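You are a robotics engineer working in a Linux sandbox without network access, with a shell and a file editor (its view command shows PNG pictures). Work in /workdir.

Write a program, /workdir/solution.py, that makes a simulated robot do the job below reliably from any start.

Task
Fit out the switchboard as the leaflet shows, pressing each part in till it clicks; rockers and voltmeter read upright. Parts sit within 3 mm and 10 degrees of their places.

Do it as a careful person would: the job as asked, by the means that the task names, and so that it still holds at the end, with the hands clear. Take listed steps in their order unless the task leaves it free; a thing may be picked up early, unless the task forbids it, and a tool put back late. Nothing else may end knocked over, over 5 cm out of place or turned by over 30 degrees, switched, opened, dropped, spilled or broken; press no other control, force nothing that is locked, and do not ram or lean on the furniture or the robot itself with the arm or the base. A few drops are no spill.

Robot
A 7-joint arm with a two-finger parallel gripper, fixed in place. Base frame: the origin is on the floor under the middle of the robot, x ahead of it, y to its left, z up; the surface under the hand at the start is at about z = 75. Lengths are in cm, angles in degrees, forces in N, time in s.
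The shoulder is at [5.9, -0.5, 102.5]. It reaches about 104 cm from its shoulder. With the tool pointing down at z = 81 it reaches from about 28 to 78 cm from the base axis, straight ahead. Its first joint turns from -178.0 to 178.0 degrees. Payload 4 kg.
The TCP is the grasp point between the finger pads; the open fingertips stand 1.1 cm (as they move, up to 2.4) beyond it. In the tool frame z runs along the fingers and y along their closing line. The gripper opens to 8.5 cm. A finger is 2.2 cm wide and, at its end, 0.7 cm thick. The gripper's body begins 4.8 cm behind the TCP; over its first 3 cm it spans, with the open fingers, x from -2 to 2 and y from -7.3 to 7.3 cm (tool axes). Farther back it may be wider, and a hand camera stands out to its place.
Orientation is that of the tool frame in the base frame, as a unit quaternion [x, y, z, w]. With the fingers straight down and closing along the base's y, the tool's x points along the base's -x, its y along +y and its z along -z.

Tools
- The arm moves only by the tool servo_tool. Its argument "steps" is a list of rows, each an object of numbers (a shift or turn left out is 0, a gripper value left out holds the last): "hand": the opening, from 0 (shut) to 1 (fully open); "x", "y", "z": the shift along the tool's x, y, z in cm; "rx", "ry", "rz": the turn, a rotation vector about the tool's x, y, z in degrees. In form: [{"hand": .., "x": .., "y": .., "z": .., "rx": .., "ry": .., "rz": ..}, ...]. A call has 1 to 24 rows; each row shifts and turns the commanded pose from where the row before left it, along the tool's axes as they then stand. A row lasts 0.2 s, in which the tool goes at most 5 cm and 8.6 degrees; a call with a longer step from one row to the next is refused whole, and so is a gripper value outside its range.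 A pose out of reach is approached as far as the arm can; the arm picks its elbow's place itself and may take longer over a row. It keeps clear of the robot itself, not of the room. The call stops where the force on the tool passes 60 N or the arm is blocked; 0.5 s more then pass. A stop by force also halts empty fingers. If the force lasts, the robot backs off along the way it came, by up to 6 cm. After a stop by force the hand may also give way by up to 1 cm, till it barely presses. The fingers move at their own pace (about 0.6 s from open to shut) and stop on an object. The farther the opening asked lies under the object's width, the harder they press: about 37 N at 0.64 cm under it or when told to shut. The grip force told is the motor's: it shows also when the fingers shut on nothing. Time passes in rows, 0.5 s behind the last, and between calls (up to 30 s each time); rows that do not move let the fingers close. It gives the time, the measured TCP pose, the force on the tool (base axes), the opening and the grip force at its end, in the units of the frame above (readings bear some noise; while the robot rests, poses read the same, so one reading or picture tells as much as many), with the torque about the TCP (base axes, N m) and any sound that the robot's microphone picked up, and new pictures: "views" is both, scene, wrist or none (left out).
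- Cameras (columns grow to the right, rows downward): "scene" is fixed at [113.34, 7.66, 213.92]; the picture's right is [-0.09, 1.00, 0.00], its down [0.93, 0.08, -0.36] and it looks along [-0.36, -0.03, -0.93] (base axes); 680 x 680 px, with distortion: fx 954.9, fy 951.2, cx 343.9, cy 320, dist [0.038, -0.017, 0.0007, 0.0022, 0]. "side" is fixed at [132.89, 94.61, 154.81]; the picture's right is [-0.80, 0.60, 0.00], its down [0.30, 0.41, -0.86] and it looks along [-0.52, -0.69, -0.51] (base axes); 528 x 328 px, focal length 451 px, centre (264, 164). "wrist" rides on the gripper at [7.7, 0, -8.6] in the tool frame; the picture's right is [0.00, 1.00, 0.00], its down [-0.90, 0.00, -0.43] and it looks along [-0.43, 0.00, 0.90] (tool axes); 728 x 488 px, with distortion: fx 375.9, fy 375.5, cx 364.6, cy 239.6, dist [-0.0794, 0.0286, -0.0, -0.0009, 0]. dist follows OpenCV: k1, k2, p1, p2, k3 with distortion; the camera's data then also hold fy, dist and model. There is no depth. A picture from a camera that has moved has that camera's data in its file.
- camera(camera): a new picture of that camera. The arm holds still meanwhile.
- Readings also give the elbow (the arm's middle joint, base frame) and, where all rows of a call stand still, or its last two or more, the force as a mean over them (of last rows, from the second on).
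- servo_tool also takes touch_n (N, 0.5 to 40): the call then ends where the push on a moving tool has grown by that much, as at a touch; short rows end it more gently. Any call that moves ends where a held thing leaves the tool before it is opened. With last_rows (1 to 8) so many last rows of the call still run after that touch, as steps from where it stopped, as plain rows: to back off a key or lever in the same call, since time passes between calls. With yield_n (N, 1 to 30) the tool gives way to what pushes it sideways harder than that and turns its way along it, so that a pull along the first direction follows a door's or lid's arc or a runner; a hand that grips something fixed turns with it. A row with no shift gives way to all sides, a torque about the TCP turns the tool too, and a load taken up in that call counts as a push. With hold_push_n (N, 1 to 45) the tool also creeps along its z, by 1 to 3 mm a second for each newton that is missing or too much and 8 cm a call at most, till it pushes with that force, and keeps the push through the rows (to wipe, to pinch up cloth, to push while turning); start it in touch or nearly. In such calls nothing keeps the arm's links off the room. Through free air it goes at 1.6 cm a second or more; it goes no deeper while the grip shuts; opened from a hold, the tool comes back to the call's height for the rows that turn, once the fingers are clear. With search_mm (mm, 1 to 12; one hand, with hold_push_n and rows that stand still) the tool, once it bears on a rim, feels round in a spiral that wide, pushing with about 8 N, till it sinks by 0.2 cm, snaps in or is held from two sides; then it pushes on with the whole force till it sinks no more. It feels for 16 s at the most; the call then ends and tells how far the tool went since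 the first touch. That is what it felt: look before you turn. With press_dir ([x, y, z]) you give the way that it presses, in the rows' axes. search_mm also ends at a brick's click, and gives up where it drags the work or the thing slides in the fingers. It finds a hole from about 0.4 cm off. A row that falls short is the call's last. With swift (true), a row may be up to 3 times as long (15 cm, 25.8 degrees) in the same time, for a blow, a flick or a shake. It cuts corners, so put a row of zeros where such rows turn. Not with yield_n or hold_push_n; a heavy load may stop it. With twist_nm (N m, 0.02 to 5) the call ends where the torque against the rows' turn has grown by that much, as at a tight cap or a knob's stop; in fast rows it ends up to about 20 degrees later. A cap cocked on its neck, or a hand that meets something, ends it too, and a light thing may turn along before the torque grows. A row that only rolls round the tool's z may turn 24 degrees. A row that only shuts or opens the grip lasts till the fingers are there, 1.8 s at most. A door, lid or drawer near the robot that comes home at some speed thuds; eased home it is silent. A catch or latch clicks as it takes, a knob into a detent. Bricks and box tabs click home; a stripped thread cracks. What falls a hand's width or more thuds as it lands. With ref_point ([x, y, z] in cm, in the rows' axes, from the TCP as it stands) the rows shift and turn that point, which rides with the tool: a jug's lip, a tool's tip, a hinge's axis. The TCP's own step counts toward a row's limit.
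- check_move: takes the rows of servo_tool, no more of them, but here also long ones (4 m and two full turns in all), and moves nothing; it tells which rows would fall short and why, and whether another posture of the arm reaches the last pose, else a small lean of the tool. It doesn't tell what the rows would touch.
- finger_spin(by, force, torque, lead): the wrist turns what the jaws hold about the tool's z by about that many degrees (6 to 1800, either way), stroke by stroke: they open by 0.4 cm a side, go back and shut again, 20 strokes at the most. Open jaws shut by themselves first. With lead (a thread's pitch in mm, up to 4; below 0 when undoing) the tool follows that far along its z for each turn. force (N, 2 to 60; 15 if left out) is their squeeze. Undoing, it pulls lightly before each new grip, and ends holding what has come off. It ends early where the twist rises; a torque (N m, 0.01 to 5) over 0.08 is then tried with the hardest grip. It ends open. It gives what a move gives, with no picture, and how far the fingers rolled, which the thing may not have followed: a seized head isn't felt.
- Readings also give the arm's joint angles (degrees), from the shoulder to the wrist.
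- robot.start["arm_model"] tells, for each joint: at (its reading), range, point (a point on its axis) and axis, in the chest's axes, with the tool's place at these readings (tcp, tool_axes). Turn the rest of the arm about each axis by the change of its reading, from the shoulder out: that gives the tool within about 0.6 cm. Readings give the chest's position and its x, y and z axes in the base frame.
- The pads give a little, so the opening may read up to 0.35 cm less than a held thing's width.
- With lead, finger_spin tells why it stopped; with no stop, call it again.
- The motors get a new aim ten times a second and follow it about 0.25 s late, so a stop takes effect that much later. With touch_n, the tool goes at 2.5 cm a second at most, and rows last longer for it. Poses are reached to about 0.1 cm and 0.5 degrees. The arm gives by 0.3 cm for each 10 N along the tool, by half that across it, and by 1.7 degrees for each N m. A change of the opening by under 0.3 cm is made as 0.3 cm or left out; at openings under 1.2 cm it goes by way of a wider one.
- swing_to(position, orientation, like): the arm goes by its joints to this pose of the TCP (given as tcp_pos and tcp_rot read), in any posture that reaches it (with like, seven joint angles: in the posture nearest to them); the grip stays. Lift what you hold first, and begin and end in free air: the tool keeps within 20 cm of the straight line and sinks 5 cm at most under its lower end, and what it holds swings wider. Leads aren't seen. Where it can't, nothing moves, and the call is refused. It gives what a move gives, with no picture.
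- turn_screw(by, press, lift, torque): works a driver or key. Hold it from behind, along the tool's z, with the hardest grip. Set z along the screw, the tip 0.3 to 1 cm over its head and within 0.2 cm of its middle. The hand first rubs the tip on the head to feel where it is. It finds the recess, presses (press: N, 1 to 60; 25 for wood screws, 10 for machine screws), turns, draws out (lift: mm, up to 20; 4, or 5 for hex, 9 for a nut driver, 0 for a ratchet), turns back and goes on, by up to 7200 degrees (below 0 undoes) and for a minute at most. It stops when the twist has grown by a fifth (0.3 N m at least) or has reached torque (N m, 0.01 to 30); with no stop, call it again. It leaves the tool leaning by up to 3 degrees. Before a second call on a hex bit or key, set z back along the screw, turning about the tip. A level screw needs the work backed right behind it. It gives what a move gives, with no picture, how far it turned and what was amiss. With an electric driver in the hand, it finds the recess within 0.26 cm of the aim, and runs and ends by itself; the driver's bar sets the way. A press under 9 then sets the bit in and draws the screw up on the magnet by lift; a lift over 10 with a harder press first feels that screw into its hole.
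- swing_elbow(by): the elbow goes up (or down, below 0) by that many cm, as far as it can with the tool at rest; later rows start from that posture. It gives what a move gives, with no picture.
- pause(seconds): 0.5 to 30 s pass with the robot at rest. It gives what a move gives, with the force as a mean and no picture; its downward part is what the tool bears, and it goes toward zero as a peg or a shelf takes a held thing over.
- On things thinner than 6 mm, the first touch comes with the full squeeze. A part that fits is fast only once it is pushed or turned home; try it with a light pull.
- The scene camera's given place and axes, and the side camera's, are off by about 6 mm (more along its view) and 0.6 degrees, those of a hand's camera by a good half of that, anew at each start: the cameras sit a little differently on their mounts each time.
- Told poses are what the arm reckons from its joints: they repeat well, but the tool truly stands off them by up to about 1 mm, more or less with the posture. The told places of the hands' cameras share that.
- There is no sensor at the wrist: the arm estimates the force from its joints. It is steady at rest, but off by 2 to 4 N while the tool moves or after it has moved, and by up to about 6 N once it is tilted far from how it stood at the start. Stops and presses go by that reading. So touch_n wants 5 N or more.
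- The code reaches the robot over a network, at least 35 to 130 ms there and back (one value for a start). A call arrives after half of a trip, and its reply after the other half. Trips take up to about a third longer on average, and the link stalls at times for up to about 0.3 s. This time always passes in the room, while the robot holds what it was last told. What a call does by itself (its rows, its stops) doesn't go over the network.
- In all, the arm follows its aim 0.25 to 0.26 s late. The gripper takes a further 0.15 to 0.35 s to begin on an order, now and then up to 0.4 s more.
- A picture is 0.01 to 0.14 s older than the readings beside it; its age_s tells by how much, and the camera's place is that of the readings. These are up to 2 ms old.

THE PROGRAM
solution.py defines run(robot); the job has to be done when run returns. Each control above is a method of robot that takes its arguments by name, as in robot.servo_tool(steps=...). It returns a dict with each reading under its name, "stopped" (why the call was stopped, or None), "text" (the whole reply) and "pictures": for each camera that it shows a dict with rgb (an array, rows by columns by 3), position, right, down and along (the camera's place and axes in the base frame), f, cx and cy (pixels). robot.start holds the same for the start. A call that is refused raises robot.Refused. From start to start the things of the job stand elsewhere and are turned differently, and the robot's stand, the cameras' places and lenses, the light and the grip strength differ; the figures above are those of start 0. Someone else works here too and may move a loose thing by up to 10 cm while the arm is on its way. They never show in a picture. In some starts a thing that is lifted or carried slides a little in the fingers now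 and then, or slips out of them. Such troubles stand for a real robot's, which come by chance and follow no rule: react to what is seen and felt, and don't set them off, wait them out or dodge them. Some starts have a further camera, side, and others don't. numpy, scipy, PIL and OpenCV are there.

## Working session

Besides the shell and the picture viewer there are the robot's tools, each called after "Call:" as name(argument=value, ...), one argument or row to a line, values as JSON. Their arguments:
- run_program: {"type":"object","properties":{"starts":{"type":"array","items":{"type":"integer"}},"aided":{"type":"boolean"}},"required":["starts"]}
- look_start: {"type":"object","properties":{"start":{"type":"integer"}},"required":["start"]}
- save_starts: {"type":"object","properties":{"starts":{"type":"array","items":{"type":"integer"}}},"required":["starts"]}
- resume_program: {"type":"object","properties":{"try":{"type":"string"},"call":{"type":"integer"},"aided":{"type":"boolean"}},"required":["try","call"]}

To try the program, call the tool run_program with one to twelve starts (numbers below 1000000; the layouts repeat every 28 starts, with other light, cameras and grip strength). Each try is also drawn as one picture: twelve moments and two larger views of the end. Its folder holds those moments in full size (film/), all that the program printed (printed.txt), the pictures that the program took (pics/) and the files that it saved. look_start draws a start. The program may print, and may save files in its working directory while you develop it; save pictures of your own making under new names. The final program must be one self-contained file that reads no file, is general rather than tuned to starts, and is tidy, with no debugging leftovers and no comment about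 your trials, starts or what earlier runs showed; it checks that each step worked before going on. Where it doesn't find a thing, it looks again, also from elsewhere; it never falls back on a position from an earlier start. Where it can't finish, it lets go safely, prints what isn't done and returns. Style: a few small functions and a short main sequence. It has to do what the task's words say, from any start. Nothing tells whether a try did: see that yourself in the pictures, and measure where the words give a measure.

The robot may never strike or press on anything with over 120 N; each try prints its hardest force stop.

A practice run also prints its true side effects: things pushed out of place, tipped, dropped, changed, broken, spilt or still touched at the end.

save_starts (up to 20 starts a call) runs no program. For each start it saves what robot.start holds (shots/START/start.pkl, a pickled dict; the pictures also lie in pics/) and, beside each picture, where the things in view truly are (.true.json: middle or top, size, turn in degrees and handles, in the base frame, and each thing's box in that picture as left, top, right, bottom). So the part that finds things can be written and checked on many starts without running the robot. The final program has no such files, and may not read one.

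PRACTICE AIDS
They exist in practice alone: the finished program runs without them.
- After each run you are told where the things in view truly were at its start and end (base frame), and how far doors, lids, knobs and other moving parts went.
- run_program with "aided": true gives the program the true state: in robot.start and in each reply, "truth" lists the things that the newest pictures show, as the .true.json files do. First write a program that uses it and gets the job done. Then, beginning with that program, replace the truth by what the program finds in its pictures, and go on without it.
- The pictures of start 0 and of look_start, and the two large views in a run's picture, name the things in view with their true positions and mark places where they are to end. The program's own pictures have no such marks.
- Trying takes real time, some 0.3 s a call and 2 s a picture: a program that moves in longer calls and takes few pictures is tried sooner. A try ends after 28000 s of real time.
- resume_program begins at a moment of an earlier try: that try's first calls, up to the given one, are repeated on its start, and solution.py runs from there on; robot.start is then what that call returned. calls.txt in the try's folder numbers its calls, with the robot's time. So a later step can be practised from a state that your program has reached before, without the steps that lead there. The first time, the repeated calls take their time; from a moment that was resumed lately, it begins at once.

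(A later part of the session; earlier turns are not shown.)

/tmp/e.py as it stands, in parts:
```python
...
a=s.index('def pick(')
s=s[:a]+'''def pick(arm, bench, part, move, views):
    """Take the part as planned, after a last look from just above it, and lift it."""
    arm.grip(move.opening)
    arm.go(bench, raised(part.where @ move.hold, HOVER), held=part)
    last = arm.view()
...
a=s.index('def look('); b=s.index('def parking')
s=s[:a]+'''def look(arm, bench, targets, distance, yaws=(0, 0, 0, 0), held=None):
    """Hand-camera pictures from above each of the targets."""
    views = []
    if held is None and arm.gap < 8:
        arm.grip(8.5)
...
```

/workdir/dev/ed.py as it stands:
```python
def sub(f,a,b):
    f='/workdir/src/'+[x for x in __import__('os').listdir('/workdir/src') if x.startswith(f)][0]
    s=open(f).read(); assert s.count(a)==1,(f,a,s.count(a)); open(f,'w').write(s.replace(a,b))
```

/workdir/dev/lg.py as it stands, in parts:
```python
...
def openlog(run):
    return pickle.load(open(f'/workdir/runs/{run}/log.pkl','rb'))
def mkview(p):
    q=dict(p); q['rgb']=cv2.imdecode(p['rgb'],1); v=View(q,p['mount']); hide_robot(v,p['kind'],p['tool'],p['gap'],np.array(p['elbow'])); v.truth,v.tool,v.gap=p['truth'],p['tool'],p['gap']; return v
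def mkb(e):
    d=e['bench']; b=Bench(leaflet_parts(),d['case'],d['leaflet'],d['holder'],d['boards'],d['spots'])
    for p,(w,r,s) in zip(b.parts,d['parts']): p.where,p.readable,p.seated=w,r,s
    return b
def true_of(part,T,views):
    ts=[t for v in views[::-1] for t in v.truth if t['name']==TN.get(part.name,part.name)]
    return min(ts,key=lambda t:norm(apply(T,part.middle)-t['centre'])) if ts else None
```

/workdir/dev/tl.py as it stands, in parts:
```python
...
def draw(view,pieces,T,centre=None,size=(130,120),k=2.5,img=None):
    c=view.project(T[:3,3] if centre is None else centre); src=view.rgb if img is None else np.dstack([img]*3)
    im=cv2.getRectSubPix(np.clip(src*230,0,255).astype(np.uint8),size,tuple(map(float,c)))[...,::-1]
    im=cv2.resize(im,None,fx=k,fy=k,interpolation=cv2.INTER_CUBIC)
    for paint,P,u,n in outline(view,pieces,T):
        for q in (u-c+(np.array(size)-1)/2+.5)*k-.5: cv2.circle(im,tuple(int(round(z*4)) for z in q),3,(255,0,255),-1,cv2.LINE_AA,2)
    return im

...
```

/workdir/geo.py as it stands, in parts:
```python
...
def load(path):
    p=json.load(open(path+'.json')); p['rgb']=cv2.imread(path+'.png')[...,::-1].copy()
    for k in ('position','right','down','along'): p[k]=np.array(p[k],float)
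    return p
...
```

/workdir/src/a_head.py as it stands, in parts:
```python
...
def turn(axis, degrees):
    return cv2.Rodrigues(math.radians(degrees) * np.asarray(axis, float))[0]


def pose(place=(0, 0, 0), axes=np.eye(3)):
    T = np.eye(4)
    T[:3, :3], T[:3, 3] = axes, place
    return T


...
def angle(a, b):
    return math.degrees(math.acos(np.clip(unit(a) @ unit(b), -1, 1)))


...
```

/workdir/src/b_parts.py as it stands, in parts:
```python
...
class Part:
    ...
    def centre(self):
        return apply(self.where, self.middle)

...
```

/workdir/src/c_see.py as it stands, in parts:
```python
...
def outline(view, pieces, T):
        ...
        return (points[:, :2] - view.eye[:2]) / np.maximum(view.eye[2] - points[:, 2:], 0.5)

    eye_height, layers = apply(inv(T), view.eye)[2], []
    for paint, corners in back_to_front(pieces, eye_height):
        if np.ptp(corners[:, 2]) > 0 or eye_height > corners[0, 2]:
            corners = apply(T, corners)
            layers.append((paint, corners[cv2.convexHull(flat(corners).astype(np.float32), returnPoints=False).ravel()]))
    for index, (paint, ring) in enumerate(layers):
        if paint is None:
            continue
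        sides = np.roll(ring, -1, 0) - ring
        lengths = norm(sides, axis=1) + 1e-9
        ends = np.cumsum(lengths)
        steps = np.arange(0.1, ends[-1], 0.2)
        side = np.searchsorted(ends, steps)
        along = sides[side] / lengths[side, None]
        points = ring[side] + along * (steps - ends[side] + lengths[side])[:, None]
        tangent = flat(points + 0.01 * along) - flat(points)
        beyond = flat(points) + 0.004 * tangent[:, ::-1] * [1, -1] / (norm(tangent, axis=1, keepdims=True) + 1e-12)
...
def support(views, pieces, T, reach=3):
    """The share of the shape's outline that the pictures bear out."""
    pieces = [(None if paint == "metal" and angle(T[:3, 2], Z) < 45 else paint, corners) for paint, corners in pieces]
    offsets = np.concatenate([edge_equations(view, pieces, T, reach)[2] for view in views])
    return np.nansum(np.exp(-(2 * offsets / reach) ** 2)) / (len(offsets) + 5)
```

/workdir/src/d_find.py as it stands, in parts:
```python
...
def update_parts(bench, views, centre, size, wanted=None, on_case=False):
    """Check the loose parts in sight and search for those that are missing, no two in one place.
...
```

```bash
cd /workdir; sed -n 12,75p runs/009_start0/trace.txt | cut -c1-200; echo; awk '$1>720' runs/009_start5/trace.txt | sed -n 1,70p | cut -c1-200
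```

```text
  37.4 update 1 None size 44 cpu 5.4 ['cap', 'red rocker', 'green rocker', 'outlet', 'blue rocker', 'voltmeter', 'yellow rocker'] 
  44.6    #20 servo_tool n=5  p=[ 53.76 -30.91  85.47] F=[ 1.2 -1.6  0.5] gap=8.51 
  46.4    #22 servo_tool n=2  p=[ 57.6  -24.11  85.43] F=[-3.   0.6 -0.6] gap=8.51 
  46.4 update 2 voltmeter size 22 cpu 1.6 seen [ 0.35 -0.05 -0.3 ] tilt 5/0 yaw 2/-101
  46.4 PLAN 3 voltmeter seat Y w3.7+1.5 tilt 5>0 readable True tip [0.   0.   0.33] pick [ 61.28 -26.88  80.  ] place [59.02  9.87 81.64] cpu 1.0
  50.9    #24 servo_tool n=1  p=[ 57.6  -23.96  85.41] F=[-2.6  0.3  0.1] gap=5.21 
  53.5    #25 servo_tool n=10  p=[ 61.2  -26.99  82.96] F=[-2.4  1.   1.2] gap=5.21 
  53.5 hover 4 sup 0.43 [ 0.35 -0.05 -0.3 ] tilt 5/0 yaw -102/-101
  54.3    #27 servo_tool n=1  p=[ 61.24 -26.87  82.56] F=[-2.   0.3  1.2] gap=5.21 
  56.1    #28 servo_tool n=6 {'touch_n': 7} p=[ 61.35 -26.95  79.92] F=[-1.9  0.3 -0.7] gap=5.21 
  57.7    #29 servo_tool n=1  p=[ 61.34 -26.94  79.96] F=[-1.6  0.1 -0.8] gap=3.73 
  58.6    #30 servo_tool n=2  p=[ 61.34 -26.91  82.96] F=[-0.7  0.6 -0.7] gap=3.73 
  62.2    #31 servo_tool n=15  p=[59.18  9.91 84.6 ] F=[-1.1 -0.6  1. ] gap=3.73 
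  62.2 carried 5 sup 0.20 case 0.68 [ 0.19  0.21 -0.31] tilt 0/5 yaw -7/-6
  63.1    #33 servo_tool n=1  p=[58.95  9.78 84.16] F=[-2.1 -0.1  0.1] gap=3.73 
  64.8    #34 servo_tool n=6 {'touch_n': 7} p=[59.06  9.9  82.94] F=[-2.8  0.9  6.1] gap=3.73 stopped in row 6: the force on the tool changed by as much a
  65.9    #35 servo_tool n=3 {'touch_n': 7} p=[59.05  9.91 82.92] F=[-1.8  0.1  0.2] gap=3.73 stopped in row 3: the force on the tool changed by as much a
  69.2    #36 servo_tool n=5 {'hold_push_n': 20, 'search_mm': 3} p=[59.2  10.1  82.15] F=[-2.2 -0.5  1.4] gap=3.7 the tool went since the first touch: [0.11, 0.2, -0.75] stopped in row 5: it sank and 
  71.3    #37 servo_tool n=8 {'touch_n': 22} p=[59.2  10.09 82.13] F=[-7.6 -1.6 17.6] gap=3.7 
  72.5    #38 servo_tool n=3  p=[59.2  10.11 83.63] F=[-2.5 -0.3 -1.8] gap=3.7 
  73.2    #39 servo_tool n=1  p=[59.08  9.92 84.13] F=[-1.  -0.3 -1.5] gap=3.7 
  74.6    #40 servo_tool n=5 {'touch_n': 7} p=[59.04  9.93 82.9 ] F=[-1.6 -1.7  1.1] gap=3.7 stopped in row 4: the force on the tool changed by as much a
  75.7    #41 servo_tool n=3 {'touch_n': 7} p=[59.03  9.92 82.9 ] F=[-1.5 -1.2  1.2] gap=3.7 stopped in row 3: the force on the tool changed by as much a
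  82.5    #42 servo_tool n=5 {'hold_push_n': 20, 'search_mm': 5} p=[59.23 10.19 82.3 ] F=[-2.1 -1.2  3.2] gap=3.7 the tool went since the first touch: [0.18, 0.31, -0.61] stopped in row 5: it sank and
  83.7    #43 servo_tool n=3  p=[59.23 10.22 84.62] F=[-1.5 -1.5 -0.6] gap=3.7 
  84.4    #44 servo_tool n=1  p=[59.07  9.89 84.11] F=[-1.5 -0.5  1. ] gap=3.7 
  86.0    #45 servo_tool n=5 {'touch_n': 7} p=[59.06  9.93 82.9 ] F=[-2.3 -0.5  1.8] gap=3.7 stopped in row 5: the force on the tool changed by as much a
  87.1    #46 servo_tool n=3 {'touch_n': 7} p=[59.08  9.88 82.91] F=[-3.4 -0.3  0.8] gap=3.7 stopped in row 3: the force on the tool changed by as much a
  92.0    #47 servo_tool n=5 {'hold_push_n': 20, 'search_mm': 7} p=[59.26 10.23 82.37] F=[-3.1 -1.1  0. ] gap=3.7 the tool went since the first touch: [0.18, 0.29, -0.5] stopped in row 5: it sank and 
  93.2    #48 servo_tool n=3  p=[59.3  10.25 84.55] F=[-1.7 -1.4  0.4] gap=3.7 
  93.2 SETBACK voltmeter <run_path>.Setback: it did not click
  93.9    #49 servo_tool n=1  p=[59.3  10.25 86.04] F=[-0.6  0.1 -0.4] gap=3.7 
  97.1    #50 servo_tool n=12  p=[31.85 42.76 82.43] F=[ 0.1 -0.2  0.8] gap=3.7 
  97.1 carried 6 sup 0.17 case 0.00 [ 0.14  0.37 -0.38] tilt 0/13 yaw 15/16
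  99.1    #52 servo_tool n=7 {'touch_n': 7} p=[31.76 42.74 79.39] F=[-2.8  0.3 -0.7] gap=3.7 
 100.3    #53 servo_tool n=1  p=[31.76 42.75 79.38] F=[-2.7  0.  -0.3] gap=4.95 
 101.2    #54 servo_tool n=2  p=[31.69 42.73 82.44] F=[-1.2 -0.7  0.5] gap=4.95 
 102.4    #55 servo_tool n=1  p=[31.7  42.73 82.44] F=[-1.1 -0.7  0.6] gap=8.51 
 104.5    #56 servo_tool n=7  p=[28.52 39.25 84.93] F=[-0.7  1.2  0.4] gap=8.51 
 105.5    #58 servo_tool n=2  p=[34.79 34.8  84.87] F=[-2.2 -1.4 -1.4] gap=8.51 
 105.5 update 7 voltmeter size 22 cpu 0.4 seen [ 0.12  0.22 -0.49] tilt 0/0 yaw 7/17
 105.5 PLAN 8 voltmeter seat Y w3.7+1.5 tilt 0>0 readable True tip [-0.    0.    0.33] pick [31.42 42.22 78.92] place [59.02  9.87 81.64] cpu 0.6
 107.8    #60 servo_tool n=1  p=[34.79 34.8  84.87] F=[-2.2 -1.  -1.3] gap=5.25 
 110.1    #61 servo_tool n=8  p=[31.35 42.26 81.89] F=[-1.6 -2.  -0.8] gap=5.25 
 110.1 hover 9 sup 0.30 [ 0.12  0.22 -0.49] tilt 0/0 yaw 17/17
 110.9    #63 servo_tool n=1  p=[31.49 42.21 81.42] F=[-1.4 -2.9 -0.9] gap=5.25 
 112.5    #64 servo_tool n=5 {'touch_n': 7} p=[31.37 42.18 78.88] F=[-1.7  0.2  0.8] gap=5.25 
 113.6    #65 servo_tool n=1  p=[31.36 42.17 78.96] F=[-1.   0.5  0.8] gap=3.63 
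 114.7    #66 servo_tool n=3  p=[31.42 42.18 81.97] F=[-2.4 -0.1 -0.3] gap=3.63 
 117.7    #67 servo_tool n=12  p=[58.92  9.8  84.58] F=[ 0.4 -1.9 -0.9] gap=3.63 
 117.7 carried 10 sup 0.14 case 0.69 [ 0.12  0.09 -0.43] tilt 0/0 yaw -7/-7
 118.7    #69 servo_tool n=1  p=[58.97  9.85 84.14] F=[ 0.2 -0.5 -1.1] gap=3.63 
 120.5    #70 servo_tool n=6 {'touch_n': 7} p=[59.02  9.89 81.71] F=[ 0.1 -0.8 -0.2] gap=3.63 
 122.6    #71 servo_tool n=8 {'touch_n': 22} p=[59.03  9.91 81.34] F=[-5.  -1.6 13.2] gap=3.63 
 124.0    #72 servo_tool n=4  p=[59.05  9.9  83.98] F=[-0.8 -1.7  0.3] gap=3.63 
 124.7    #73 servo_tool n=1  p=[59.05  9.9  84.06] F=[-1.2 -1.7  0.2] gap=3.63 
 126.3    #74 servo_tool n=5 {'touch_n': 7} p=[59.01  9.9  81.68] F=[-0.2  0.6 -1.3] gap=3.63 
 128.6    #75 servo_tool n=9 {'touch_n': 30} p=[59.05  9.87 81.31] F=[-4.4  0.9 16.7] gap=3.63 
 130.0    #76 servo_tool n=4  p=[58.98  9.81 83.67] F=[-1.3 -2.  -0.4] gap=3.63 
 130.7    #77 servo_tool n=1  p=[58.99  9.89 84.08] F=[-1.8 -0.7 -1.2] gap=3.63 
 132.3    #78 servo_tool n=5 {'touch_n': 7} p=[59.02  9.9  81.69] F=[-0.6  0.6  1.7] gap=3.63 
 135.1    #79 servo_tool n=11 {'touch_n': 38} p=[59.06  9.93 81.28] F=[-7.8  1.  22. ] gap=3.63 heard: snap 
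 137.2    #80 servo_tool n=1  p=[59.07  9.92 81.34] F=[0.5 0.4 1.4] gap=4.52 heard: pop 
 138.4    #81 servo_tool n=3  p=[59.03  9.9  83.07] F=[-1.5 -1.9  0.3] gap=4.52 

 721.9    #440 servo_tool n=8 {'touch_n': 22} p=[ 52.99 -61.7   82.63] F=[-6.5  3.7 12.2] gap=1.99 
 723.8    #441 servo_tool n=3  p=[ 52.99 -61.79  84.45] F=[-0.2 -0.3 -2.3] gap=1.99 
 724.7    #442 servo_tool n=1  p=[ 52.98 -61.67  84.89] F=[ 1.1 -0.2 -1.9] gap=1.99 
 726.6    #443 servo_tool n=5 {'touch_n': 7} p=[ 52.98 -61.72  82.51] F=[-0.5  0.7 -1.1] gap=1.99 heard: snap stopped in row 5: the force on the tool changed by as much a
 727.9    #444 servo_tool n=1  p=[ 53.08 -61.7   82.6 ] F=[-0.4  1.2 -1.8] gap=2.79 
 729.4    #445 servo_tool n=3  p=[ 53.04 -61.62  85.67] F=[-0.1  0.6 -1.7] gap=2.79 
 731.2    #446 servo_tool n=1  p=[ 53.04 -61.61  85.58] F=[-0.1  0.6 -1.8] gap=8.53 
 734.0    #447 servo_tool n=10  p=[ 49.28 -25.12  87.96] F=[-1.4 -1.  -0.4] gap=8.53 
 736.4    #449 servo_tool n=4  p=[ 58.06 -17.74  90.77] F=[-0.1  0.3 -2.1] gap=8.53 
 738.3    #451 servo_tool n=5  p=[ 51.41 -16.44  91.11] F=[-0.8  0.5 -1.8] gap=8.53 
 740.5    #453 servo_tool n=3  p=[ 59.86 -12.08  87.85] F=[-0.5  0.9 -2.9] gap=8.53 
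 740.5 update 86 cover size 22 cpu 1.1 seen [ 0.1  -0.1  -0.13] tilt 0/0 yaw 55/-125
 740.5 PLAN 87 cover seat Y w3.8+1.5 tilt 0>0 readable True tip [-0.    0.    0.75] pick [ 60.6  -17.2   78.81] place [ 46.12 -57.3   82.04] cpu 0.2
 743.2    #455 servo_tool n=1  p=[ 59.88 -12.08  87.87] F=[-0.6  0.9 -2.8] gap=5.31 
 745.4    #456 servo_tool n=7  p=[ 60.58 -17.15  81.77] F=[-1.1  0.1 -0.9] gap=5.31 
 745.4 hover 88 sup 0.93 [ 0.1  -0.1  -0.13] tilt 0/0 yaw 55/-125
 746.4    #458 servo_tool n=1  p=[ 60.64 -17.16  81.33] F=[-0.8 -0.3  0. ] gap=5.31 
 748.2    #459 servo_tool n=6 {'touch_n': 7} p=[ 60.56 -17.2   78.83] F=[-0.3 -0.8  0.1] gap=5.31 
 750.2    #460 servo_tool n=1  p=[ 60.55 -17.23  78.84] F=[ 0.  -0.4 -1.3] gap=3.8 
 751.2    #461 servo_tool n=2  p=[ 60.52 -17.23  81.85] F=[ 0.2 -0.1 -2.6] gap=3.8 
 754.5    #462 servo_tool n=13  p=[ 46.4  -57.33  85.19] F=[ 0.1 -1.6 -1.2] gap=3.8 
 754.5 carried 89 sup 0.23 case 0.61 [ 0.01  0.07 -0.15] tilt 0/1 yaw -32/148
 755.6    #464 servo_tool n=1  p=[ 46.03 -57.3   84.65] F=[ 0.  -0.9 -0.9] gap=3.8 
 757.7    #465 servo_tool n=6 {'touch_n': 7} p=[ 45.99 -57.24  82.22] F=[-4.9  2.2  0.1] gap=3.8 stopped in row 6: the force on the tool changed by as much a
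 759.9    #466 servo_tool n=8 {'touch_n': 22} p=[ 45.98 -57.24  82.09] F=[-8.7  6.8 11.7] gap=3.8 
 761.2    #467 servo_tool n=3  p=[ 46.14 -57.29  84.12] F=[-1.5 -0.4 -1.9] gap=3.8 
 762.0    #468 servo_tool n=1  p=[ 46.13 -57.29  84.53] F=[-1.2 -0.3 -2.3] gap=3.8 
 764.0    #469 servo_tool n=5 {'touch_n': 7} p=[ 45.99 -57.22  82.2 ] F=[-2.9  2.9  0.1] gap=3.8 stopped in row 5: the force on the tool changed by as much a
 766.6    #470 servo_tool n=10 {'touch_n': 30} p=[ 45.97 -57.25  82.09] F=[-7.9  8.1 14. ] gap=3.8 
 767.9    #471 servo_tool n=3  p=[ 46.1  -57.28  83.83] F=[ 0.  -0.2 -2. ] gap=3.8 
 768.7    #472 servo_tool n=1  p=[ 46.13 -57.26  84.53] F=[ 0.4 -0.8 -1.7] gap=3.8 
 770.3    #473 servo_tool n=5 {'touch_n': 7} p=[ 46.14 -57.39  82.35] F=[ 0.3 -0.7  4.5] gap=3.8 
 773.2    #474 servo_tool n=11 {'touch_n': 38} p=[ 46.15 -57.39  82.3 ] F=[-5.3  6.4 23.7] gap=3.8 
 774.4    #475 servo_tool n=3  p=[ 46.12 -57.34  83.1 ] F=[-0.4  0.8 -1.2] gap=3.8 
 774.4 SETBACK cover <run_path>.Setback: it did not click
 775.6    #476 servo_tool n=2  p=[ 46.11 -57.29  86.02] F=[ 0.3  0.6 -2.5] gap=3.8 
 776.9    #477 servo_tool n=1  p=[ 46.12 -57.29  86.02] F=[ 0.3  0.4 -1.8] gap=5.31 
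 777.7    #478 servo_tool n=1  p=[ 46.11 -57.29  86.01] F=[ 0.3  0.5 -1.8] gap=5.31 
 778.9    #479 servo_tool n=1  p=[ 46.11 -57.29  86.02] F=[ 0.4  0.5 -1.8] gap=8.53 
 782.1    #480 servo_tool n=9  p=[ 49.48 -25.    87.88] F=[-1.9 -0.5 -1.1] gap=8.53 
 784.6    #482 servo_tool n=4  p=[ 58.02 -17.51  90.58] F=[-0.8  0.9 -1. ] gap=8.53 
 786.4    #484 servo_tool n=5  p=[ 51.27 -16.35  90.8 ] F=[-1.2  0.  -2.6] gap=8.53 
 788.6    #486 servo_tool n=3  p=[ 60.11 -11.99  87.82] F=[-1.7  0.2 -2.2] gap=8.53 
 788.6 update 90 cover size 22 cpu 0.9 NOT SEEN [14.6  40.   -3.33] tilt 0/0 yaw 55/147
 792.0    #488 servo_tool n=5  p=[55.51 -9.17 98.31] F=[-0.3  0.9 -3.3] gap=8.53 
 794.2    #490 servo_tool n=3  p=[ 52.01 -20.91  98.41] F=[-0.8 -1.1 -2.9] gap=8.53 
 794.2 update 91 cover size 44 cpu 0.8 NOT SEEN [14.6  40.   -3.33] tilt 0/0 yaw 55/147
 794.2 update 92 cover size 44 cpu 0.8 NOT SEEN [14.6  40.   -3.33] tilt 0/0 yaw 55/147
 798.6    #492 servo_tool n=8  p=[ 25.25 -22.88 115.36] F=[ 0.4 -0.5 -2.1] gap=8.53 
 805.5    #494 servo_tool n=10  p=[ -6.48 -35.12  98.38] F=[ 0.5  0.2 -1.6] gap=8.53 
 809.8    #496 servo_tool n=12  p=[-10.65 -28.58  98.34] F=[-0.1 -0.2  0.3] gap=8.53 
 809.8 update 93 cover size 44 cpu 0.7 NOT SEEN [14.6  40.   -3.33] tilt 0/0 yaw 55/147
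 809.8 update 94 cover size 44 cpu 0.7 NOT SEEN [14.6  40.   -3.33] tilt 0/0 yaw 55/147
 814.4    #498 servo_tool n=12  p=[ 17.18 -62.52  98.43] F=[ 0.   1.1 -0.3] gap=8.53 
 816.1    #500 servo_tool n=4  p=[ 29.26 -59.11  98.44] F=[-0.3  0.6 -1.1] gap=8.53 
 816.1 update 95 cover size 44 cpu 0.8 NOT SEEN [14.6  40.   -3.33] tilt 0/0 yaw 55/147
 816.1 update 96 cover size 44 cpu 0.7 NOT SEEN [14.6  40.   -3.33] tilt 0/0 yaw 55/147
 818.8    #502 servo_tool n=2  p=[ 31.92 -55.52  98.34] F=[ 0.4 -0.8 -0.4] gap=8.53 
 820.4    #504 servo_tool n=4  p=[ 20.   -59.8   98.48] F=[ 0.6  1.  -0.6] gap=8.53 
 820.4 update 97 cover size 44 cpu 0.8 NOT SEEN [14.6  40.   -3.33] tilt 0/0 yaw 55/147
 820.4 update 98 cover size 44 cpu 0.7 seen [ 0.73  0.14 -1.3 ] tilt 11/0 yaw 146/147
 825.1    #506 servo_tool n=8  p=[ 50.59 -57.02  90.41] F=[ 1.2  0.  -1.7] gap=8.53 
 827.2    #508 servo_tool n=3  p=[ 44.9  -49.12  93.33] F=[ 0.2  0.  -0.2] gap=8.53 
 829.2    #510 servo_tool n=2  p=[ 41.21 -55.29  92.09] F=[-0.3  0.2 -1.2] gap=8.53 
 831.4    #512 servo_tool n=3  p=[ 36.1  -46.79  89.05] F=[ 0.3  0.  -0.9] gap=8.53 
 831.4 update 99 cover size 22 cpu 0.9 seen [ 0.79 -0.06 -1.94] tilt 0/0 yaw 147/147
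 831.4 PLAN 100 cover seat Y w3.8+1.5 tilt 0>0 readable True tip [-0.  0.  2.] pick [ 46.79 -57.26  81.45] place [ 46.12 -57.3   83.29] cpu 0.5
 834.5    #514 servo_tool n=1  p=[ 36.12 -46.9   89.08] F=[ 0.4  0.3 -1.3] gap=5.31 
 837.2    #515 servo_tool n=6  p=[ 46.88 -57.09  84.51] F=[-0.8  0.9 -1. ] gap=5.31 
 837.2 hover 101 sup 0.62 [ 0.79 -0.06 -1.94] tilt 0/0 yaw 147/147
```

```bash
cd /workdir; sed -n '/development only/,$p' solution.py | tail -50; cat runs/011_start11/printed.txt | cut -c1-220 | head -50; cat dev/lg.py dev/tl.py
```

```text
start 1.0 [  -5.   26.   35.   61.  -15.   97. -144.] [ 25.  -2. 140.] model [ -24.   25.    0.   60.    0.   96. -156.]  
park 5.3 [ -6. -15.  23. 100.   9.  79. -11.] [ -5.   1. 143.] model [-40. -13.  -0.  99.  -0.  78.   0.]  
 up 6.2 [ -6. -15.  23. 100.   9.  79. -11.] [ -5.   1. 143.] model [-40. -13.  -0.  99.  -0.  78.   0.]  
A 10.9 [ -4.  45.  11.  70.  22.  52. 110.] [ 36.  -2. 132.] model [ -9.  45.   0.  70.  32.  55. 104.]  [-0.1   0.07 -0.34]
 up 11.8 [ -4.  44.  11.  70.  22.  52. 110.] [ 36.  -2. 132.] model [ -9.  44.   0.  70.  32.  55. 104.]  [-0.1   0.06 -0.23]
1, 52.3, 110.5]
elbow: [35.51, -2.41, 132.39]
out of reach, approached as far as the arm can: row 1
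chest position: [0.01, -0.0, 102.46]
chest axes: [[1.0, 0.0, 0.0], [0.0, 1.0, 0.0], [0.0, 0.0, 1.0]]
plain 14.2 [ 1. 46. 30. 75. 11. 53. 62.] [ 37.  -0. 131.] model [-14.  44.   0.  75.  37.  59.  45.]  [-0.07 -0.01 -0.05]
plain 16.3 [ 6. 51. 48. 80.  2. 55. 14.] [ 39.   2. 128.] model [-19.  44.   0.  79.  42.  65. -15.]  [ 0.04  0.02 -0.02]
plain 18.5 [  9.  60.  68.  86. -11.  56. -29.] [ 42.   5. 123.] model [-24.  44.   0.  85.  47.  69. -75.]  [-0.01 -0.02  0.07]
plain 20.6 [  9.  73.  85.  91. -24.  60. -71.] [ 46.   5. 114.] model [ -29.   45.    0.   89.   52.   75. -134.]  [ 0.08 -0.06 -0.01]
 up 23.9 [ -16.   46.   23.   90.   40.   65. -124.] [ 35.  -9. 132.] model [ -29.   44.    0.   90.   53.   75. -134.]  [-0.    0.   -0.03]
back 26.0 [-22.  44.   5.  84.  44.  68. -72.] [ 33. -11. 132.] model [-24.  45.   0.  84.  47.  70. -74.]  [ 0.08 -0.04 -0.03]
 up 26.9 [-22.  44.   5.  84.  44.  68. -72.] [ 33. -11. 132.] model [-24.  44.   0.  84.  47.  70. -74.]  [-0.02 -0.03  0.01]
back 29.0 [-24.  45.  -9.  79.  48.  68. -18.] [ 33. -13. 132.] model [-19.  44.   0.  79.  42.  65. -14.]  [ 0.02  0.01 -0.02]
 up 29.9 [-24.  45.  -9.  79.  48.  68. -18.] [ 33. -13. 132.] model [-19.  44.   0.  80.  42.  65. -14.]  [0.02 0.03 0.02]
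back 32.0 [-26.  47. -23.  74.  54.  68.  36.] [ 33. -14. 131.] model [-14.  44.   0.  74.  37.  60.  45.]  [ 0.05 -0.03 -0.07]
 up 33.1 [-24.  46. -18.  74.  50.  66.  38.] [ 33. -13. 132.] model [-14.  44.   0.  74.  37.  60.  45.]  [ 0.05 -0.01 -0.03]
back 35.5 [-24.  48. -30.  69.  55.  64.  92.] [ 34. -13. 131.] model [ -9.  44.   0.  70.  31.  54. 105.]  [-0.05 -0.04 -0.  ]
 up 37.0 [-15.  45. -11.  69.  40.  57. 100.] [ 34.  -8. 132.] model [ -9.  44.   0.  70.  31.  54. 105.]  [ 0.02 -0.05  0.03]
[3, 0, 0] [-0.03  0.04  0.02] [-0.05  0.07  0.02] [-0.05  0.07  0.01] [-0.05  0.07  0.01] [-0.03 -0.07  0.  ] [0.03 0.04 0.02]
[0, 0, -3] [ 0.06 -0.04  0.2 ] [-0.01 -0.01  0.01] [-0.01 -0.01  0.  ] [-0.01 -0.01  0.  ] [-0.01 -0.01  0.  ] [-0.01  0.    0.  ]
[-3, 8, 3] [ 0.   -0.03  0.04] [-0.01 -0.02 -0.07] [-0.01 -0.02 -0.06] [-0.01 -0.03 -0.06] [-0.01 -0.01  0.06] [-0.02 -0.01 -0.04]
[0, -8, 0] [ 0.06  0.03 -0.05] [0.02 0.04 0.03] [0.02 0.04 0.02] [0.02 0.04 0.02] [0.02 0.04 0.02] [-0.04 -0.07 -0.01]
exec(open('/workdir/dev/tl.py').read())
TN={'voltmeter':'round voltmeter','outlet':'black power outlet','cap':'red outlet cap','cover':'clear breaker cover'}
def openlog(run):
    return pickle.load(open(f'/workdir/runs/{run}/log.pkl','rb'))
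def mkview(p):
    q=dict(p); q['rgb']=cv2.imdecode(p['rgb'],1); v=View(q,p['mount']); hide_robot(v,p['kind'],p['tool'],p['gap'],np.array(p['elbow'])); v.truth,v.tool,v.gap=p['truth'],p['tool'],p['gap']; return v
def mkb(e):
    d=e['bench']; b=Bench(leaflet_parts(),d['case'],d['leaflet'],d['holder'],d['boards'],d['spots'])
    for p,(w,r,s) in zip(b.parts,d['parts']): p.where,p.readable,p.seated=w,r,s
    return b
def true_of(part,T,views):
    ts=[t for v in views[::-1] for t in v.truth if t['name']==TN.get(part.name,part.name)]
    return min(ts,key=lambda t:norm(apply(T,part.middle)-t['centre'])) if ts else None
import os; os.environ['OMP_NUM_THREADS']=os.environ['OPENBLAS_NUM_THREADS']='1'
import sys,glob; sys.path.insert(0,'/workdir')
from geo import pics,truth,load; from mont import mont
import pickle,time
for f in sorted(glob.glob('/workdir/src/*.py')): exec(compile(open(f).read(),f,'exec'))
np.set_printoptions(precision=2,suppress=True,linewidth=170)
def draw(view,pieces,T,centre=None,size=(130,120),k=2.5,img=None):
    c=view.project(T[:3,3] if centre is None else centre); src=view.rgb if img is None else np.dstack([img]*3)
    im=cv2.getRectSubPix(np.clip(src*230,0,255).astype(np.uint8),size,tuple(map(float,c)))[...,::-1]
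    im=cv2.resize(im,None,fx=k,fy=k,interpolation=cv2.INTER_CUBIC)
    for paint,P,u,n in outline(view,pieces,T):
        for q in (u-c+(np.array(size)-1)/2+.5)*k-.5: cv2.circle(im,tuple(int(round(z*4)) for z in q),3,(255,0,255),-1,cv2.LINE_AA,2)
    return im

cv2.setNumThreads(1)
```

```bash
cd /workdir; python3 - <<'E'
import pickle,glob,numpy as np
for s in range(28):
    d=pickle.load(open(f'shots/{s}/start.pkl','rb'))
    if s==0: print(d.keys())
    print(s,d['tcp_pos'],d['tcp_rot'],d.get('joint angles',d.get('joints',d.get('joint_angles'))),d['elbow'])
E
```

```text
dict_keys(['stopped', 'text', 'clock', 'tcp_pos', 'tcp_rot', 'contact_force', 'ft_torque', 'finger_gap', 'grasp_force', 'joint angles', 'elbow', 'chest position', 'chest axes', 'pictures', 'arm_model'])
0 [44.52, 15.7, 106.17] [0.0, 1.0, 0.0, 0.0] [-11.9, 21.2, -48.9, 85.1, 16.0, 80.9, 142.4] [20.29, -3.8, 141.9]
1 [45.65, -5.63, 110.26] [0.001, 1.0, -0.001, 0.0] [13.4, 12.3, 27.9, 83.3, -5.7, 85.9, -165.7] [15.1, 1.5, 143.5]
2 [27.2, -36.53, 103.43] [0.0, 1.0, 0.0, 0.0] [-59.7, 16.5, 0.5, 89.1, -0.2, 74.4, -119.7] [11.61, -10.61, 142.82]
3 [18.86, -32.56, 109.71] [-0.001, 1.0, 0.001, 0.0] [-68.7, 5.2, 0.1, 91.6, -0.1, 83.3, -111.2] [6.91, -3.82, 144.38]
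4 [52.05, 0.34, 102.27] [0.0, 1.0, 0.0, 0.001] [-35.3, 34.2, -61.7, 82.0, 30.1, 81.3, 153.4] [24.4, -14.1, 137.59]
5 [49.32, -22.87, 102.65] [-0.001, 1.0, 0.0, 0.001] [-5.2, 28.1, 37.5, 77.8, -17.0, 79.6, -137.5] [25.99, -2.49, 139.39]
6 [44.33, 12.12, 110.44] [0.0, 1.0, 0.0, -0.001] [-27.7, 25.4, -70.8, 80.4, 23.8, 90.8, 139.0] [21.0, -9.0, 140.81]
7 [41.3, -20.21, 108.23] [0.0, 1.0, 0.0, 0.0] [-1.0, 14.4, 38.4, 85.8, -8.9, 82.9, -140.4] [16.79, -0.9, 143.1]
8 [53.48, -6.29, 102.78] [0.0, 1.0, 0.0, 0.0] [20.0, 28.0, 45.0, 80.1, -19.7, 79.9, -155.0] [25.19, 6.19, 139.39]
9 [51.9, -16.04, 100.96] [0.001, 1.0, 0.0, 0.0] [5.3, 28.9, 40.3, 80.8, -18.7, 77.1, -144.4] [26.6, 1.2, 139.11]
10 [47.11, 27.1, 105.09] [0.0, 1.0, 0.0, 0.001] [23.7, 26.5, -15.9, 72.2, 7.2, 82.2, 141.0] [23.3, 7.0, 140.2]
11 [50.6, -19.85, 105.33] [-0.003, 1.0, 0.0, 0.0] [-3.5, 26.6, 34.2, 74.1, -14.6, 83.6, -143.2] [25.09, -1.81, 139.89]
12 [37.0, -27.31, 109.41] [0.0, 1.0, 0.0, 0.0] [-32.0, 13.6, 12.7, 82.1, -3.0, 84.6, -135.4] [14.21, -5.8, 143.31]
13 [50.42, -20.28, 102.17] [0.0, 1.0, 0.0, 0.001] [-1.9, 28.1, 37.4, 78.7, -17.0, 78.7, -140.8] [26.09, -1.29, 139.4]
14 [45.24, -7.06, 104.97] [0.0, 1.0, 0.0, 0.0] [-141.0, -40.7, -83.8, 89.6, -40.6, 94.4, -124.6] [27.02, 18.5, 133.89]
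15 [49.24, -18.39, 104.79] [0.0, 1.0, 0.0, 0.0] [3.4, 25.4, 42.2, 79.1, -16.9, 81.9, -141.6] [24.41, 0.39, 140.3]
16 [43.56, 14.6, 103.95] [0.0, 1.0, 0.0, -0.001] [-20.6, 24.1, -60.8, 90.4, 21.3, 78.2, 137.5] [21.29, -6.69, 141.11]
17 [52.72, -13.21, 102.88] [-0.002, 1.0, 0.0, 0.0] [8.4, 27.9, 39.8, 78.3, -17.6, 80.0, -148.7] [25.88, 2.21, 139.5]
18 [45.93, -2.41, 104.77] [0.0, 1.0, 0.0, 0.001] [123.5, -44.9, 80.5, 92.8, 44.4, 94.6, 137.8] [23.11, -23.8, 132.7]
19 [45.06, 6.48, 107.01] [0.0, 1.0, 0.0, 0.001] [-35.7, 23.3, -65.9, 87.1, 21.3, 83.3, 149.1] [18.48, -10.09, 141.42]
20 [43.92, -13.66, 104.93] [0.0, 1.0, 0.0, 0.0] [3.3, 14.0, 30.1, 91.2, -7.2, 76.6, -152.3] [16.52, -0.01, 143.18]
21 [0.2, -46.01, 104.66] [-0.001, 1.0, 0.0, 0.0] [-82.1, 22.1, 23.1, 80.0, -8.6, 79.6, -74.8] [7.59, -16.01, 141.41]
22 [44.46, -27.61, 109.13] [0.0, 1.0, 0.0, 0.0] [-19.7, 23.0, 26.0, 70.9, -9.9, 88.3, -135.8] [21.52, -6.19, 141.1]
23 [27.05, -37.13, 105.63] [-0.001, 1.0, 0.001, 0.0] [-59.8, 16.4, 1.2, 85.1, -0.4, 78.6, -118.9] [11.52, -10.6, 142.81]
24 [43.93, 13.6, 108.14] [0.0, 1.0, 0.0, 0.0] [-23.8, 23.8, -65.2, 84.1, 21.6, 85.7, 138.9] [20.69, -7.51, 141.2]
25 [39.62, -24.83, 111.29] [0.0, 1.0, 0.0, 0.0] [-17.0, 14.6, 26.9, 78.3, -6.6, 88.5, -136.7] [16.29, -3.8, 143.11]
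26 [45.86, -3.26, 109.82] [0.0, 1.0, 0.0, 0.0] [123.3, -42.7, 77.8, 84.9, 42.7, 101.9, 141.1] [22.29, -22.9, 133.81]
27 [37.65, 27.72, 109.74] [0.0, 1.0, 0.0, 0.0] [41.9, 14.8, 1.1, 79.8, -0.3, 85.5, 139.3] [14.31, 6.81, 143.19]
```

```bash
cd /workdir; cat > dev/t8.py <<'E'
exec(open('/workdir/dev/lg.py').read())
ims=[]
for run,k in (('009_start0',4),('009_start0',9),('009_start11',4),('009_start11',7)):
    L,P=openlog(run); e=L[k]; b=mkb(e); part=b.parts[e['part']]; views=[mkview(P[i]) for i in e['views']]
    t=true_of(part,part.where,views); T=pose(np.array(t['centre'])-part.middle+[0.08,0,0],turn(Z,t['yaw']))
    print(run,k,t, part.where[:3,3],T[:3,3])
    for v in views: ims.append(draw(v,part.pieces,T,size=(150,140),k=2.4))
cv2.imwrite('v/a.png',np.vstack([np.hstack(ims[i:i+3]) for i in range(0,12,3)]))
E
python3 dev/t8.py; cat runs/010_start11/printed.txt | tail -5 | cut -c1-400
```

```text
009_start0 4 {'name': 'round voltmeter', 'centre': [61.1, -27.0, 77.4], 'size': [3.7, 3.7, 3.0], 'yaw': -101.0, 'tilt': 0, 'foot_top_z': [75.9, 78.8]} [ 61.43 -27.03  77.37] [ 61.18 -27.    77.68]
009_start0 9 {'name': 'round voltmeter', 'centre': [31.3, 42.0, 76.5], 'size': [3.7, 3.7, 3.0], 'yaw': 17.0, 'tilt': 0, 'foot_top_z': [75.0, 77.9]} [31.42 42.22 76.29] [31.38 42.   76.78]
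009_start11 4 {'name': 'round voltmeter', 'centre': [59.5, -34.5, 77.4], 'size': [3.7, 3.7, 3.0], 'yaw': -128.0, 'tilt': 0, 'foot_top_z': [75.9, 78.8]} [ 59.74 -34.54  77.37] [ 59.58 -34.5   77.68]
009_start11 7 {'name': 'round voltmeter', 'centre': [59.5, -34.5, 77.4], 'size': [3.7, 3.7, 3.0], 'yaw': -128.0, 'tilt': 0, 'foot_top_z': [75.9, 78.8]} [ 59.65 -34.55  77.45] [ 59.58 -34.5   77.68]
           ~~~~~~~~~~~~^^
Refused: it found no way there; nothing moved
```

View /workdir/v/a.png

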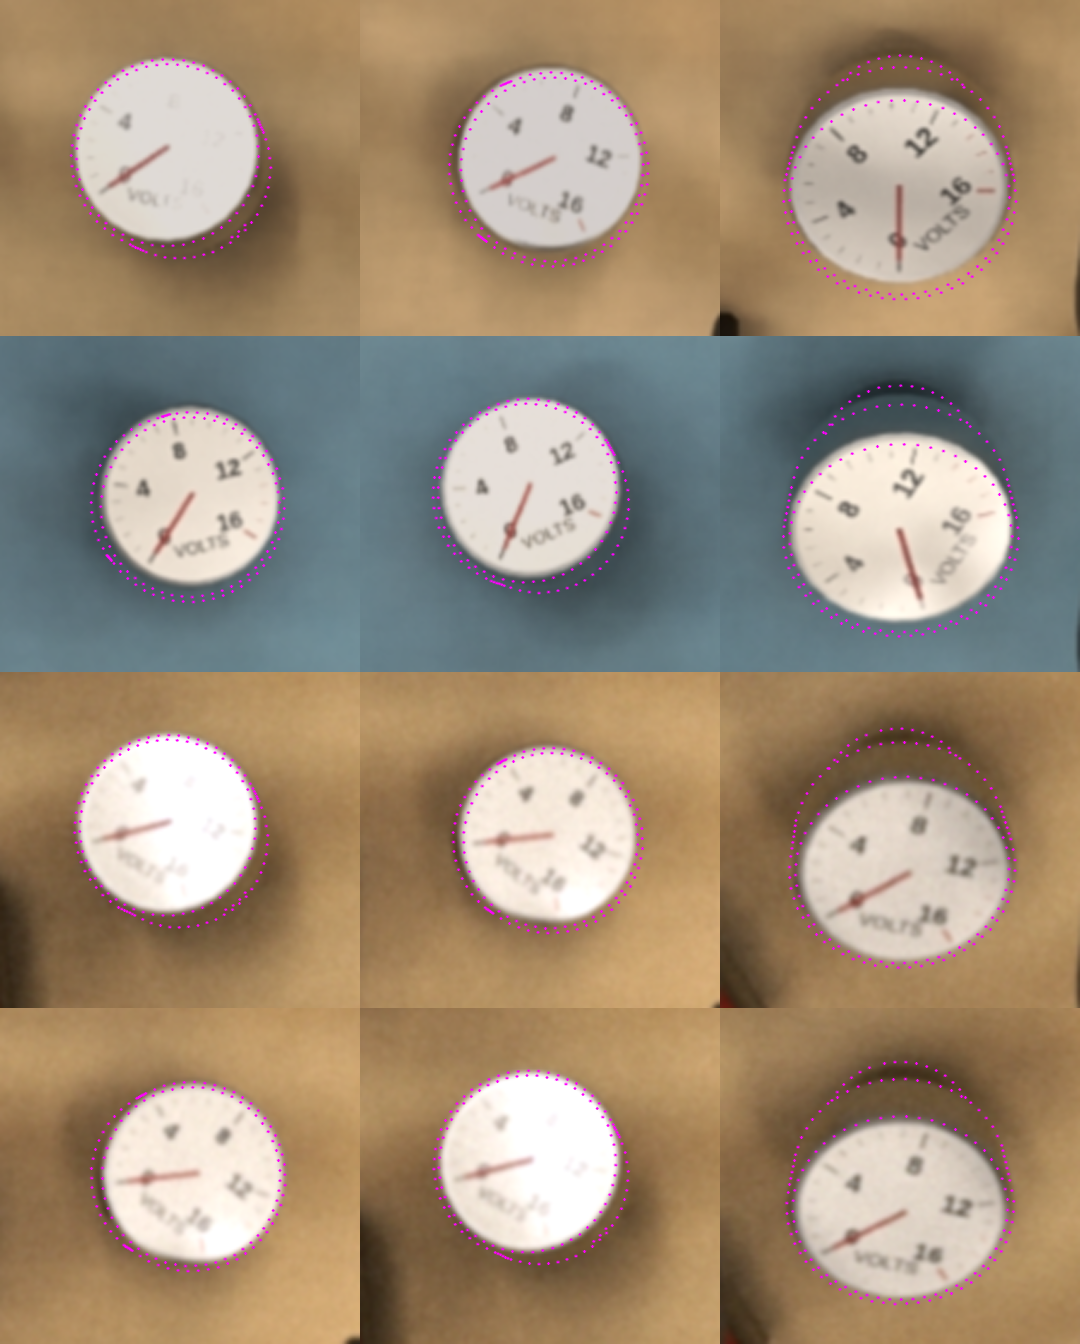

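```bash
cd /workdir; cat > /tmp/e.py <<'E'
exec(open('/workdir/dev/ed.py').read())
sub('c_','''        if paint is None:
            continue
''','''        if paint is None or (paint == "metal" and T[2, 2] > 0.7):    # upright chrome mirrors the table
            continue
''')
sub('c_','''    pieces = [(None if paint == "metal" and angle(T[:3, 2], Z) < 45 else paint, corners) for paint, corners in pieces]
''','')
E
cat > dev/t9.py <<'E'
# replay the close looks of logged runs against the truth:  t9.py RUN... [kind]
exec(open('/workdir/dev/lg.py').read())
runs=[a for a in sys.argv[1:] if a[0].isdigit()]; kinds=[a for a in sys.argv[1:] if not a[0].isdigit()]
for run in runs:
    L,P=openlog(run)
    for k,e in enumerate(L):
        if e['tag']!='update' or e['size']!=22: continue
        b=mkb(e); part=b.parts[e['part']]
        if kinds and part.kind not in kinds: continue
        views=[mkview(P[i]) for i in e['views']]; t0=time.process_time()
        seen=update_parts(b,views,e['centre'],22,part,e['on_case'])
        if part not in seen: print(run,k,part.name,'NOT SEEN'); continue
        t=true_of(part,part.where,views)
        print(run[4:],k,f'{part.name:14}',part.centre-t['centre'] if t else None,f"tilt {angle(part.where[:3,2],Z):.0f}/{t and t['tilt']} z {part.centre[2]:.1f} sup {support(views,part.pieces,part.where):.2f} cpu {time.process_time()-t0:.1f}")
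E
python3 dev/t9.py 009_start0 009_start5 009_start11 > /tmp/before.txt; python3 /tmp/e.py;  python3 dev/t9.py 009_start0 009_start5 009_start11 voltmeter; cat /tmp/before.txt
```

```text
start0 2 voltmeter      [ 0.24  0.04 -0.13] tilt 0/0 z 77.3 sup 0.81 cpu 1.5
start0 7 voltmeter      [ 0.11  0.19 -0.28] tilt 0/0 z 76.2 sup 0.82 cpu 0.3
start5 2 voltmeter      [-0.02 -0.18 -0.07] tilt 76/76 z 76.6 sup 0.52 cpu 0.4
start5 6 voltmeter      [ 0.04 -0.18 -0.14] tilt 0/0 z 76.4 sup 0.83 cpu 0.7
start11 2 voltmeter      [ 0.18  0.03 -0.09] tilt 0/0 z 77.3 sup 0.84 cpu 0.9
start11 5 voltmeter      [ 0.12 -0.04 -0.01] tilt 0/0 z 77.4 sup 0.88 cpu 1.2
start0 2 voltmeter      [ 0.35 -0.05 -0.3 ] tilt 5/0 z 77.1 sup 0.71 cpu 1.6
start0 7 voltmeter      [ 0.12  0.22 -0.49] tilt 0/0 z 76.0 sup 0.68 cpu 0.4
start0 11 outlet         [ 0.23  0.11 -0.15] tilt 0/0 z 77.3 sup 0.82 cpu 0.6
start0 15 cap            [ 0.22  0.08 -0.35] tilt 0/0 z 76.4 sup 0.85 cpu 1.2
start0 20 cap            [ 0.01  0.16 -0.21] tilt 0/0 z 75.8 sup 0.71 cpu 0.1
start0 24 green rocker   [ 0.23  0.06 -0.04] tilt 82/82 z 77.1 sup 0.72 cpu 0.5
start0 28 green rocker   [ 0.05  0.25 -0.25] tilt 2/0 z 76.4 sup 0.71 cpu 0.5
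start5 2 voltmeter      [-0.02 -0.18 -0.07] tilt 76/76 z 76.6 sup 0.52 cpu 0.4
start5 6 voltmeter      [ 0.05 -0.19 -0.33] tilt 0/0 z 76.2 sup 0.71 cpu 0.8
start5 10 outlet         [ 0.08 -0.11  0.  ] tilt 0/0 z 77.4 sup 0.82 cpu 0.6
start5 14 cap            [ 0.08 -0.09 -0.18] tilt 0/0 z 76.6 sup 0.92 cpu 0.2
start5 18 green rocker   [ 0.12 -0.18 -0.01] tilt 69/69 z 76.5 sup 0.70 cpu 0.5
start5 22 green rocker   [ 0.1  -0.14  0.13] tilt 0/0 z 76.7 sup 0.77 cpu 0.5
start5 26 white rocker   [ 0.17 -0.18 -0.07] tilt 82/82 z 77.0 sup 0.72 cpu 0.7
start5 30 white rocker   [ 0.05 -0.15  0.1 ] tilt 0/0 z 76.7 sup 0.82 cpu 1.0
start5 34 blue rocker    [ 0.08 -0.12 -0.11] tilt 82/82 z 77.0 sup 0.67 cpu 0.5
start5 38 blue rocker    [ 0.08 -0.08  0.12] tilt 0/0 z 76.7 sup 0.83 cpu 0.5
start5 42 red rocker     [ 0.1  -0.13 -0.07] tilt 82/83 z 76.7 sup 0.71 cpu 0.5
start5 46 red rocker     [ 0.04 -0.1  -0.11] tilt 82/82 z 76.1 sup 0.78 cpu 0.5
start5 50 red rocker     [ 0.05 -0.11  0.1 ] tilt 0/0 z 76.7 sup 0.88 cpu 0.5
start5 54 yellow rocker  [ 0.1  -0.1  -0.03] tilt 82/82 z 77.1 sup 0.70 cpu 0.5
start5 58 yellow rocker  [ 0.05 -0.19 -0.08] tilt 82/82 z 76.1 sup 0.73 cpu 0.5
start5 62 yellow rocker  [-0.02 -0.09  0.24] tilt 0/0 z 76.8 sup 0.77 cpu 0.5
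start5 66 orange breaker [ 0.14 -0.1   0.06] tilt 0/0 z 77.6 sup 0.62 cpu 0.1
start5 70 orange breaker [ 0.08 -0.09  0.06] tilt 0/0 z 77.6 sup 0.56 cpu 0.1
start5 74 red breaker    [ 0.09 -0.02  0.06] tilt 0/0 z 77.6 sup 0.44 cpu 0.1
start5 78 red breaker    [ 0.12 -0.09  0.06] tilt 0/0 z 77.6 sup 0.50 cpu 0.0
start5 82 blue breaker   [ 0.1  -0.02  0.06] tilt 0/0 z 77.6 sup 0.35 cpu 0.0
start5 86 cover          [ 0.1  -0.1  -0.13] tilt 0/0 z 77.2 sup 0.82 cpu 1.1
009_start5 90 cover NOT SEEN
start5 99 cover          [ 0.79 -0.06 -1.94] tilt 0/0 z 78.6 sup 0.40 cpu 1.0
start5 103 cover          [ 1.01 -0.29 -2.48] tilt 0/2 z 78.3 sup 0.36 cpu 1.0
start5 105 cover          [ 0.96 -0.29 -2.55] tilt 0/2 z 78.3 sup 0.34 cpu 0.9
start5 107 cover          [ 0.99 -0.3  -2.47] tilt 0/2 z 78.3 sup 0.37 cpu 0.9
start5 109 cover          [ 0.96 -0.27 -2.41] tilt 0/2 z 78.4 sup 0.36 cpu 0.9
start5 111 cover          [ 1.01 -0.3  -2.53] tilt 0/2 z 78.3 sup 0.36 cpu 0.9
start5 113 cover          [ 1.19 -0.36 -2.11] tilt 0/2 z 78.7 sup 0.39 cpu 0.9
start5 117 cover          [ 1.7  -0.66 -2.08] tilt 0/0 z 78.3 sup 0.36 cpu 0.8
start5 119 cover          [ 1.67 -0.66 -2.11] tilt 0/0 z 78.3 sup 0.36 cpu 0.8
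start11 2 voltmeter      [ 0.25 -0.05 -0.3 ] tilt 3/0 z 77.1 sup 0.71 cpu 1.1
start11 5 voltmeter      [ 0.15 -0.05 -0.23] tilt 0/0 z 77.2 sup 0.72 cpu 1.2
start11 9 outlet         [ 0.06  0.02 -0.11] tilt 0/0 z 77.3 sup 0.83 cpu 0.7
start11 13 cap            [ 0.09 -0.09  0.03] tilt 54/55 z 76.4 sup 0.70 cpu 0.2
start11 17 green rocker   [ 0.05  0.08 -0.13] tilt 87/87 z 76.7 sup 0.74 cpu 0.4
start11 21 green rocker   [ 0.08 -0.01  0.22] tilt 82/82 z 76.4 sup 0.72 cpu 0.4
start11 25 green rocker   [ 0.21 -0.06  0.11] tilt 0/0 z 76.7 sup 0.71 cpu 0.5
start11 29 white rocker   [ 0.08  0.07 -0.07] tilt 82/82 z 77.0 sup 0.72 cpu 0.8
start11 33 white rocker   [ 0.09  0.07 -0.01] tilt 82/82 z 76.2 sup 0.73 cpu 0.5
start11 37 white rocker   [ 0.09 -0.06  0.33] tilt 0/0 z 76.9 sup 0.82 cpu 0.5
start11 41 blue rocker    [ 0.08 -0.03 -0.03] tilt 82/82 z 77.1 sup 0.68 cpu 0.5
start11 45 blue rocker    [0.12 0.07 0.01] tilt 82/82 z 76.2 sup 0.77 cpu 0.4
start11 49 blue rocker    [ 0.07 -0.03  0.16] tilt 0/0 z 76.8 sup 0.73 cpu 0.5
start11 53 red rocker     [0.09 0.1  0.18] tilt 0/0 z 77.7 sup 0.67 cpu 0.5
start11 57 yellow rocker  [ 0.1   0.05 -0.01] tilt 82/82 z 77.1 sup 0.72 cpu 0.4
start11 61 yellow rocker  [0.14 0.08 0.05] tilt 82/82 z 76.3 sup 0.72 cpu 0.5
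start11 66 yellow rocker  [ 0.2   0.02 -0.11] tilt 82/82 z 76.1 sup 0.67 cpu 0.5
start11 71 yellow rocker  [ 0.14  0.05 -0.19] tilt 81/82 z 76.0 sup 0.72 cpu 0.5
start11 74 yellow rocker  [ 0.19  0.07 -0.13] tilt 82/82 z 76.1 sup 0.66 cpu 0.5
start11 79 yellow rocker  [ 0.13 -0.01 -0.07] tilt 82/82 z 76.1 sup 0.66 cpu 0.4
start11 82 yellow rocker  [ 0.14 -0.   -0.05] tilt 82/82 z 76.2 sup 0.71 cpu 0.4
start11 86 yellow rocker  [0.1  0.02 0.23] tilt 2/0 z 76.8 sup 0.80 cpu 0.5
start11 90 orange breaker [0.02 0.07 0.06] tilt 0/0 z 77.6 sup 0.56 cpu 0.1
start11 94 orange breaker [0.04 0.08 0.06] tilt 0/0 z 77.6 sup 0.56 cpu 0.0
start11 98 red breaker    [-0.04  0.07  0.06] tilt 0/0 z 77.6 sup 0.50 cpu 0.0
start11 102 red breaker    [-0.    0.04  0.06] tilt 0/0 z 77.6 sup 0.49 cpu 0.1
start11 106 blue breaker   [0.05 0.04 0.06] tilt 0/0 z 77.6 sup 0.35 cpu 0.0
start11 110 cover          [-0.01  0.08 -0.04] tilt 0/0 z 77.3 sup 0.84 cpu 1.1
```

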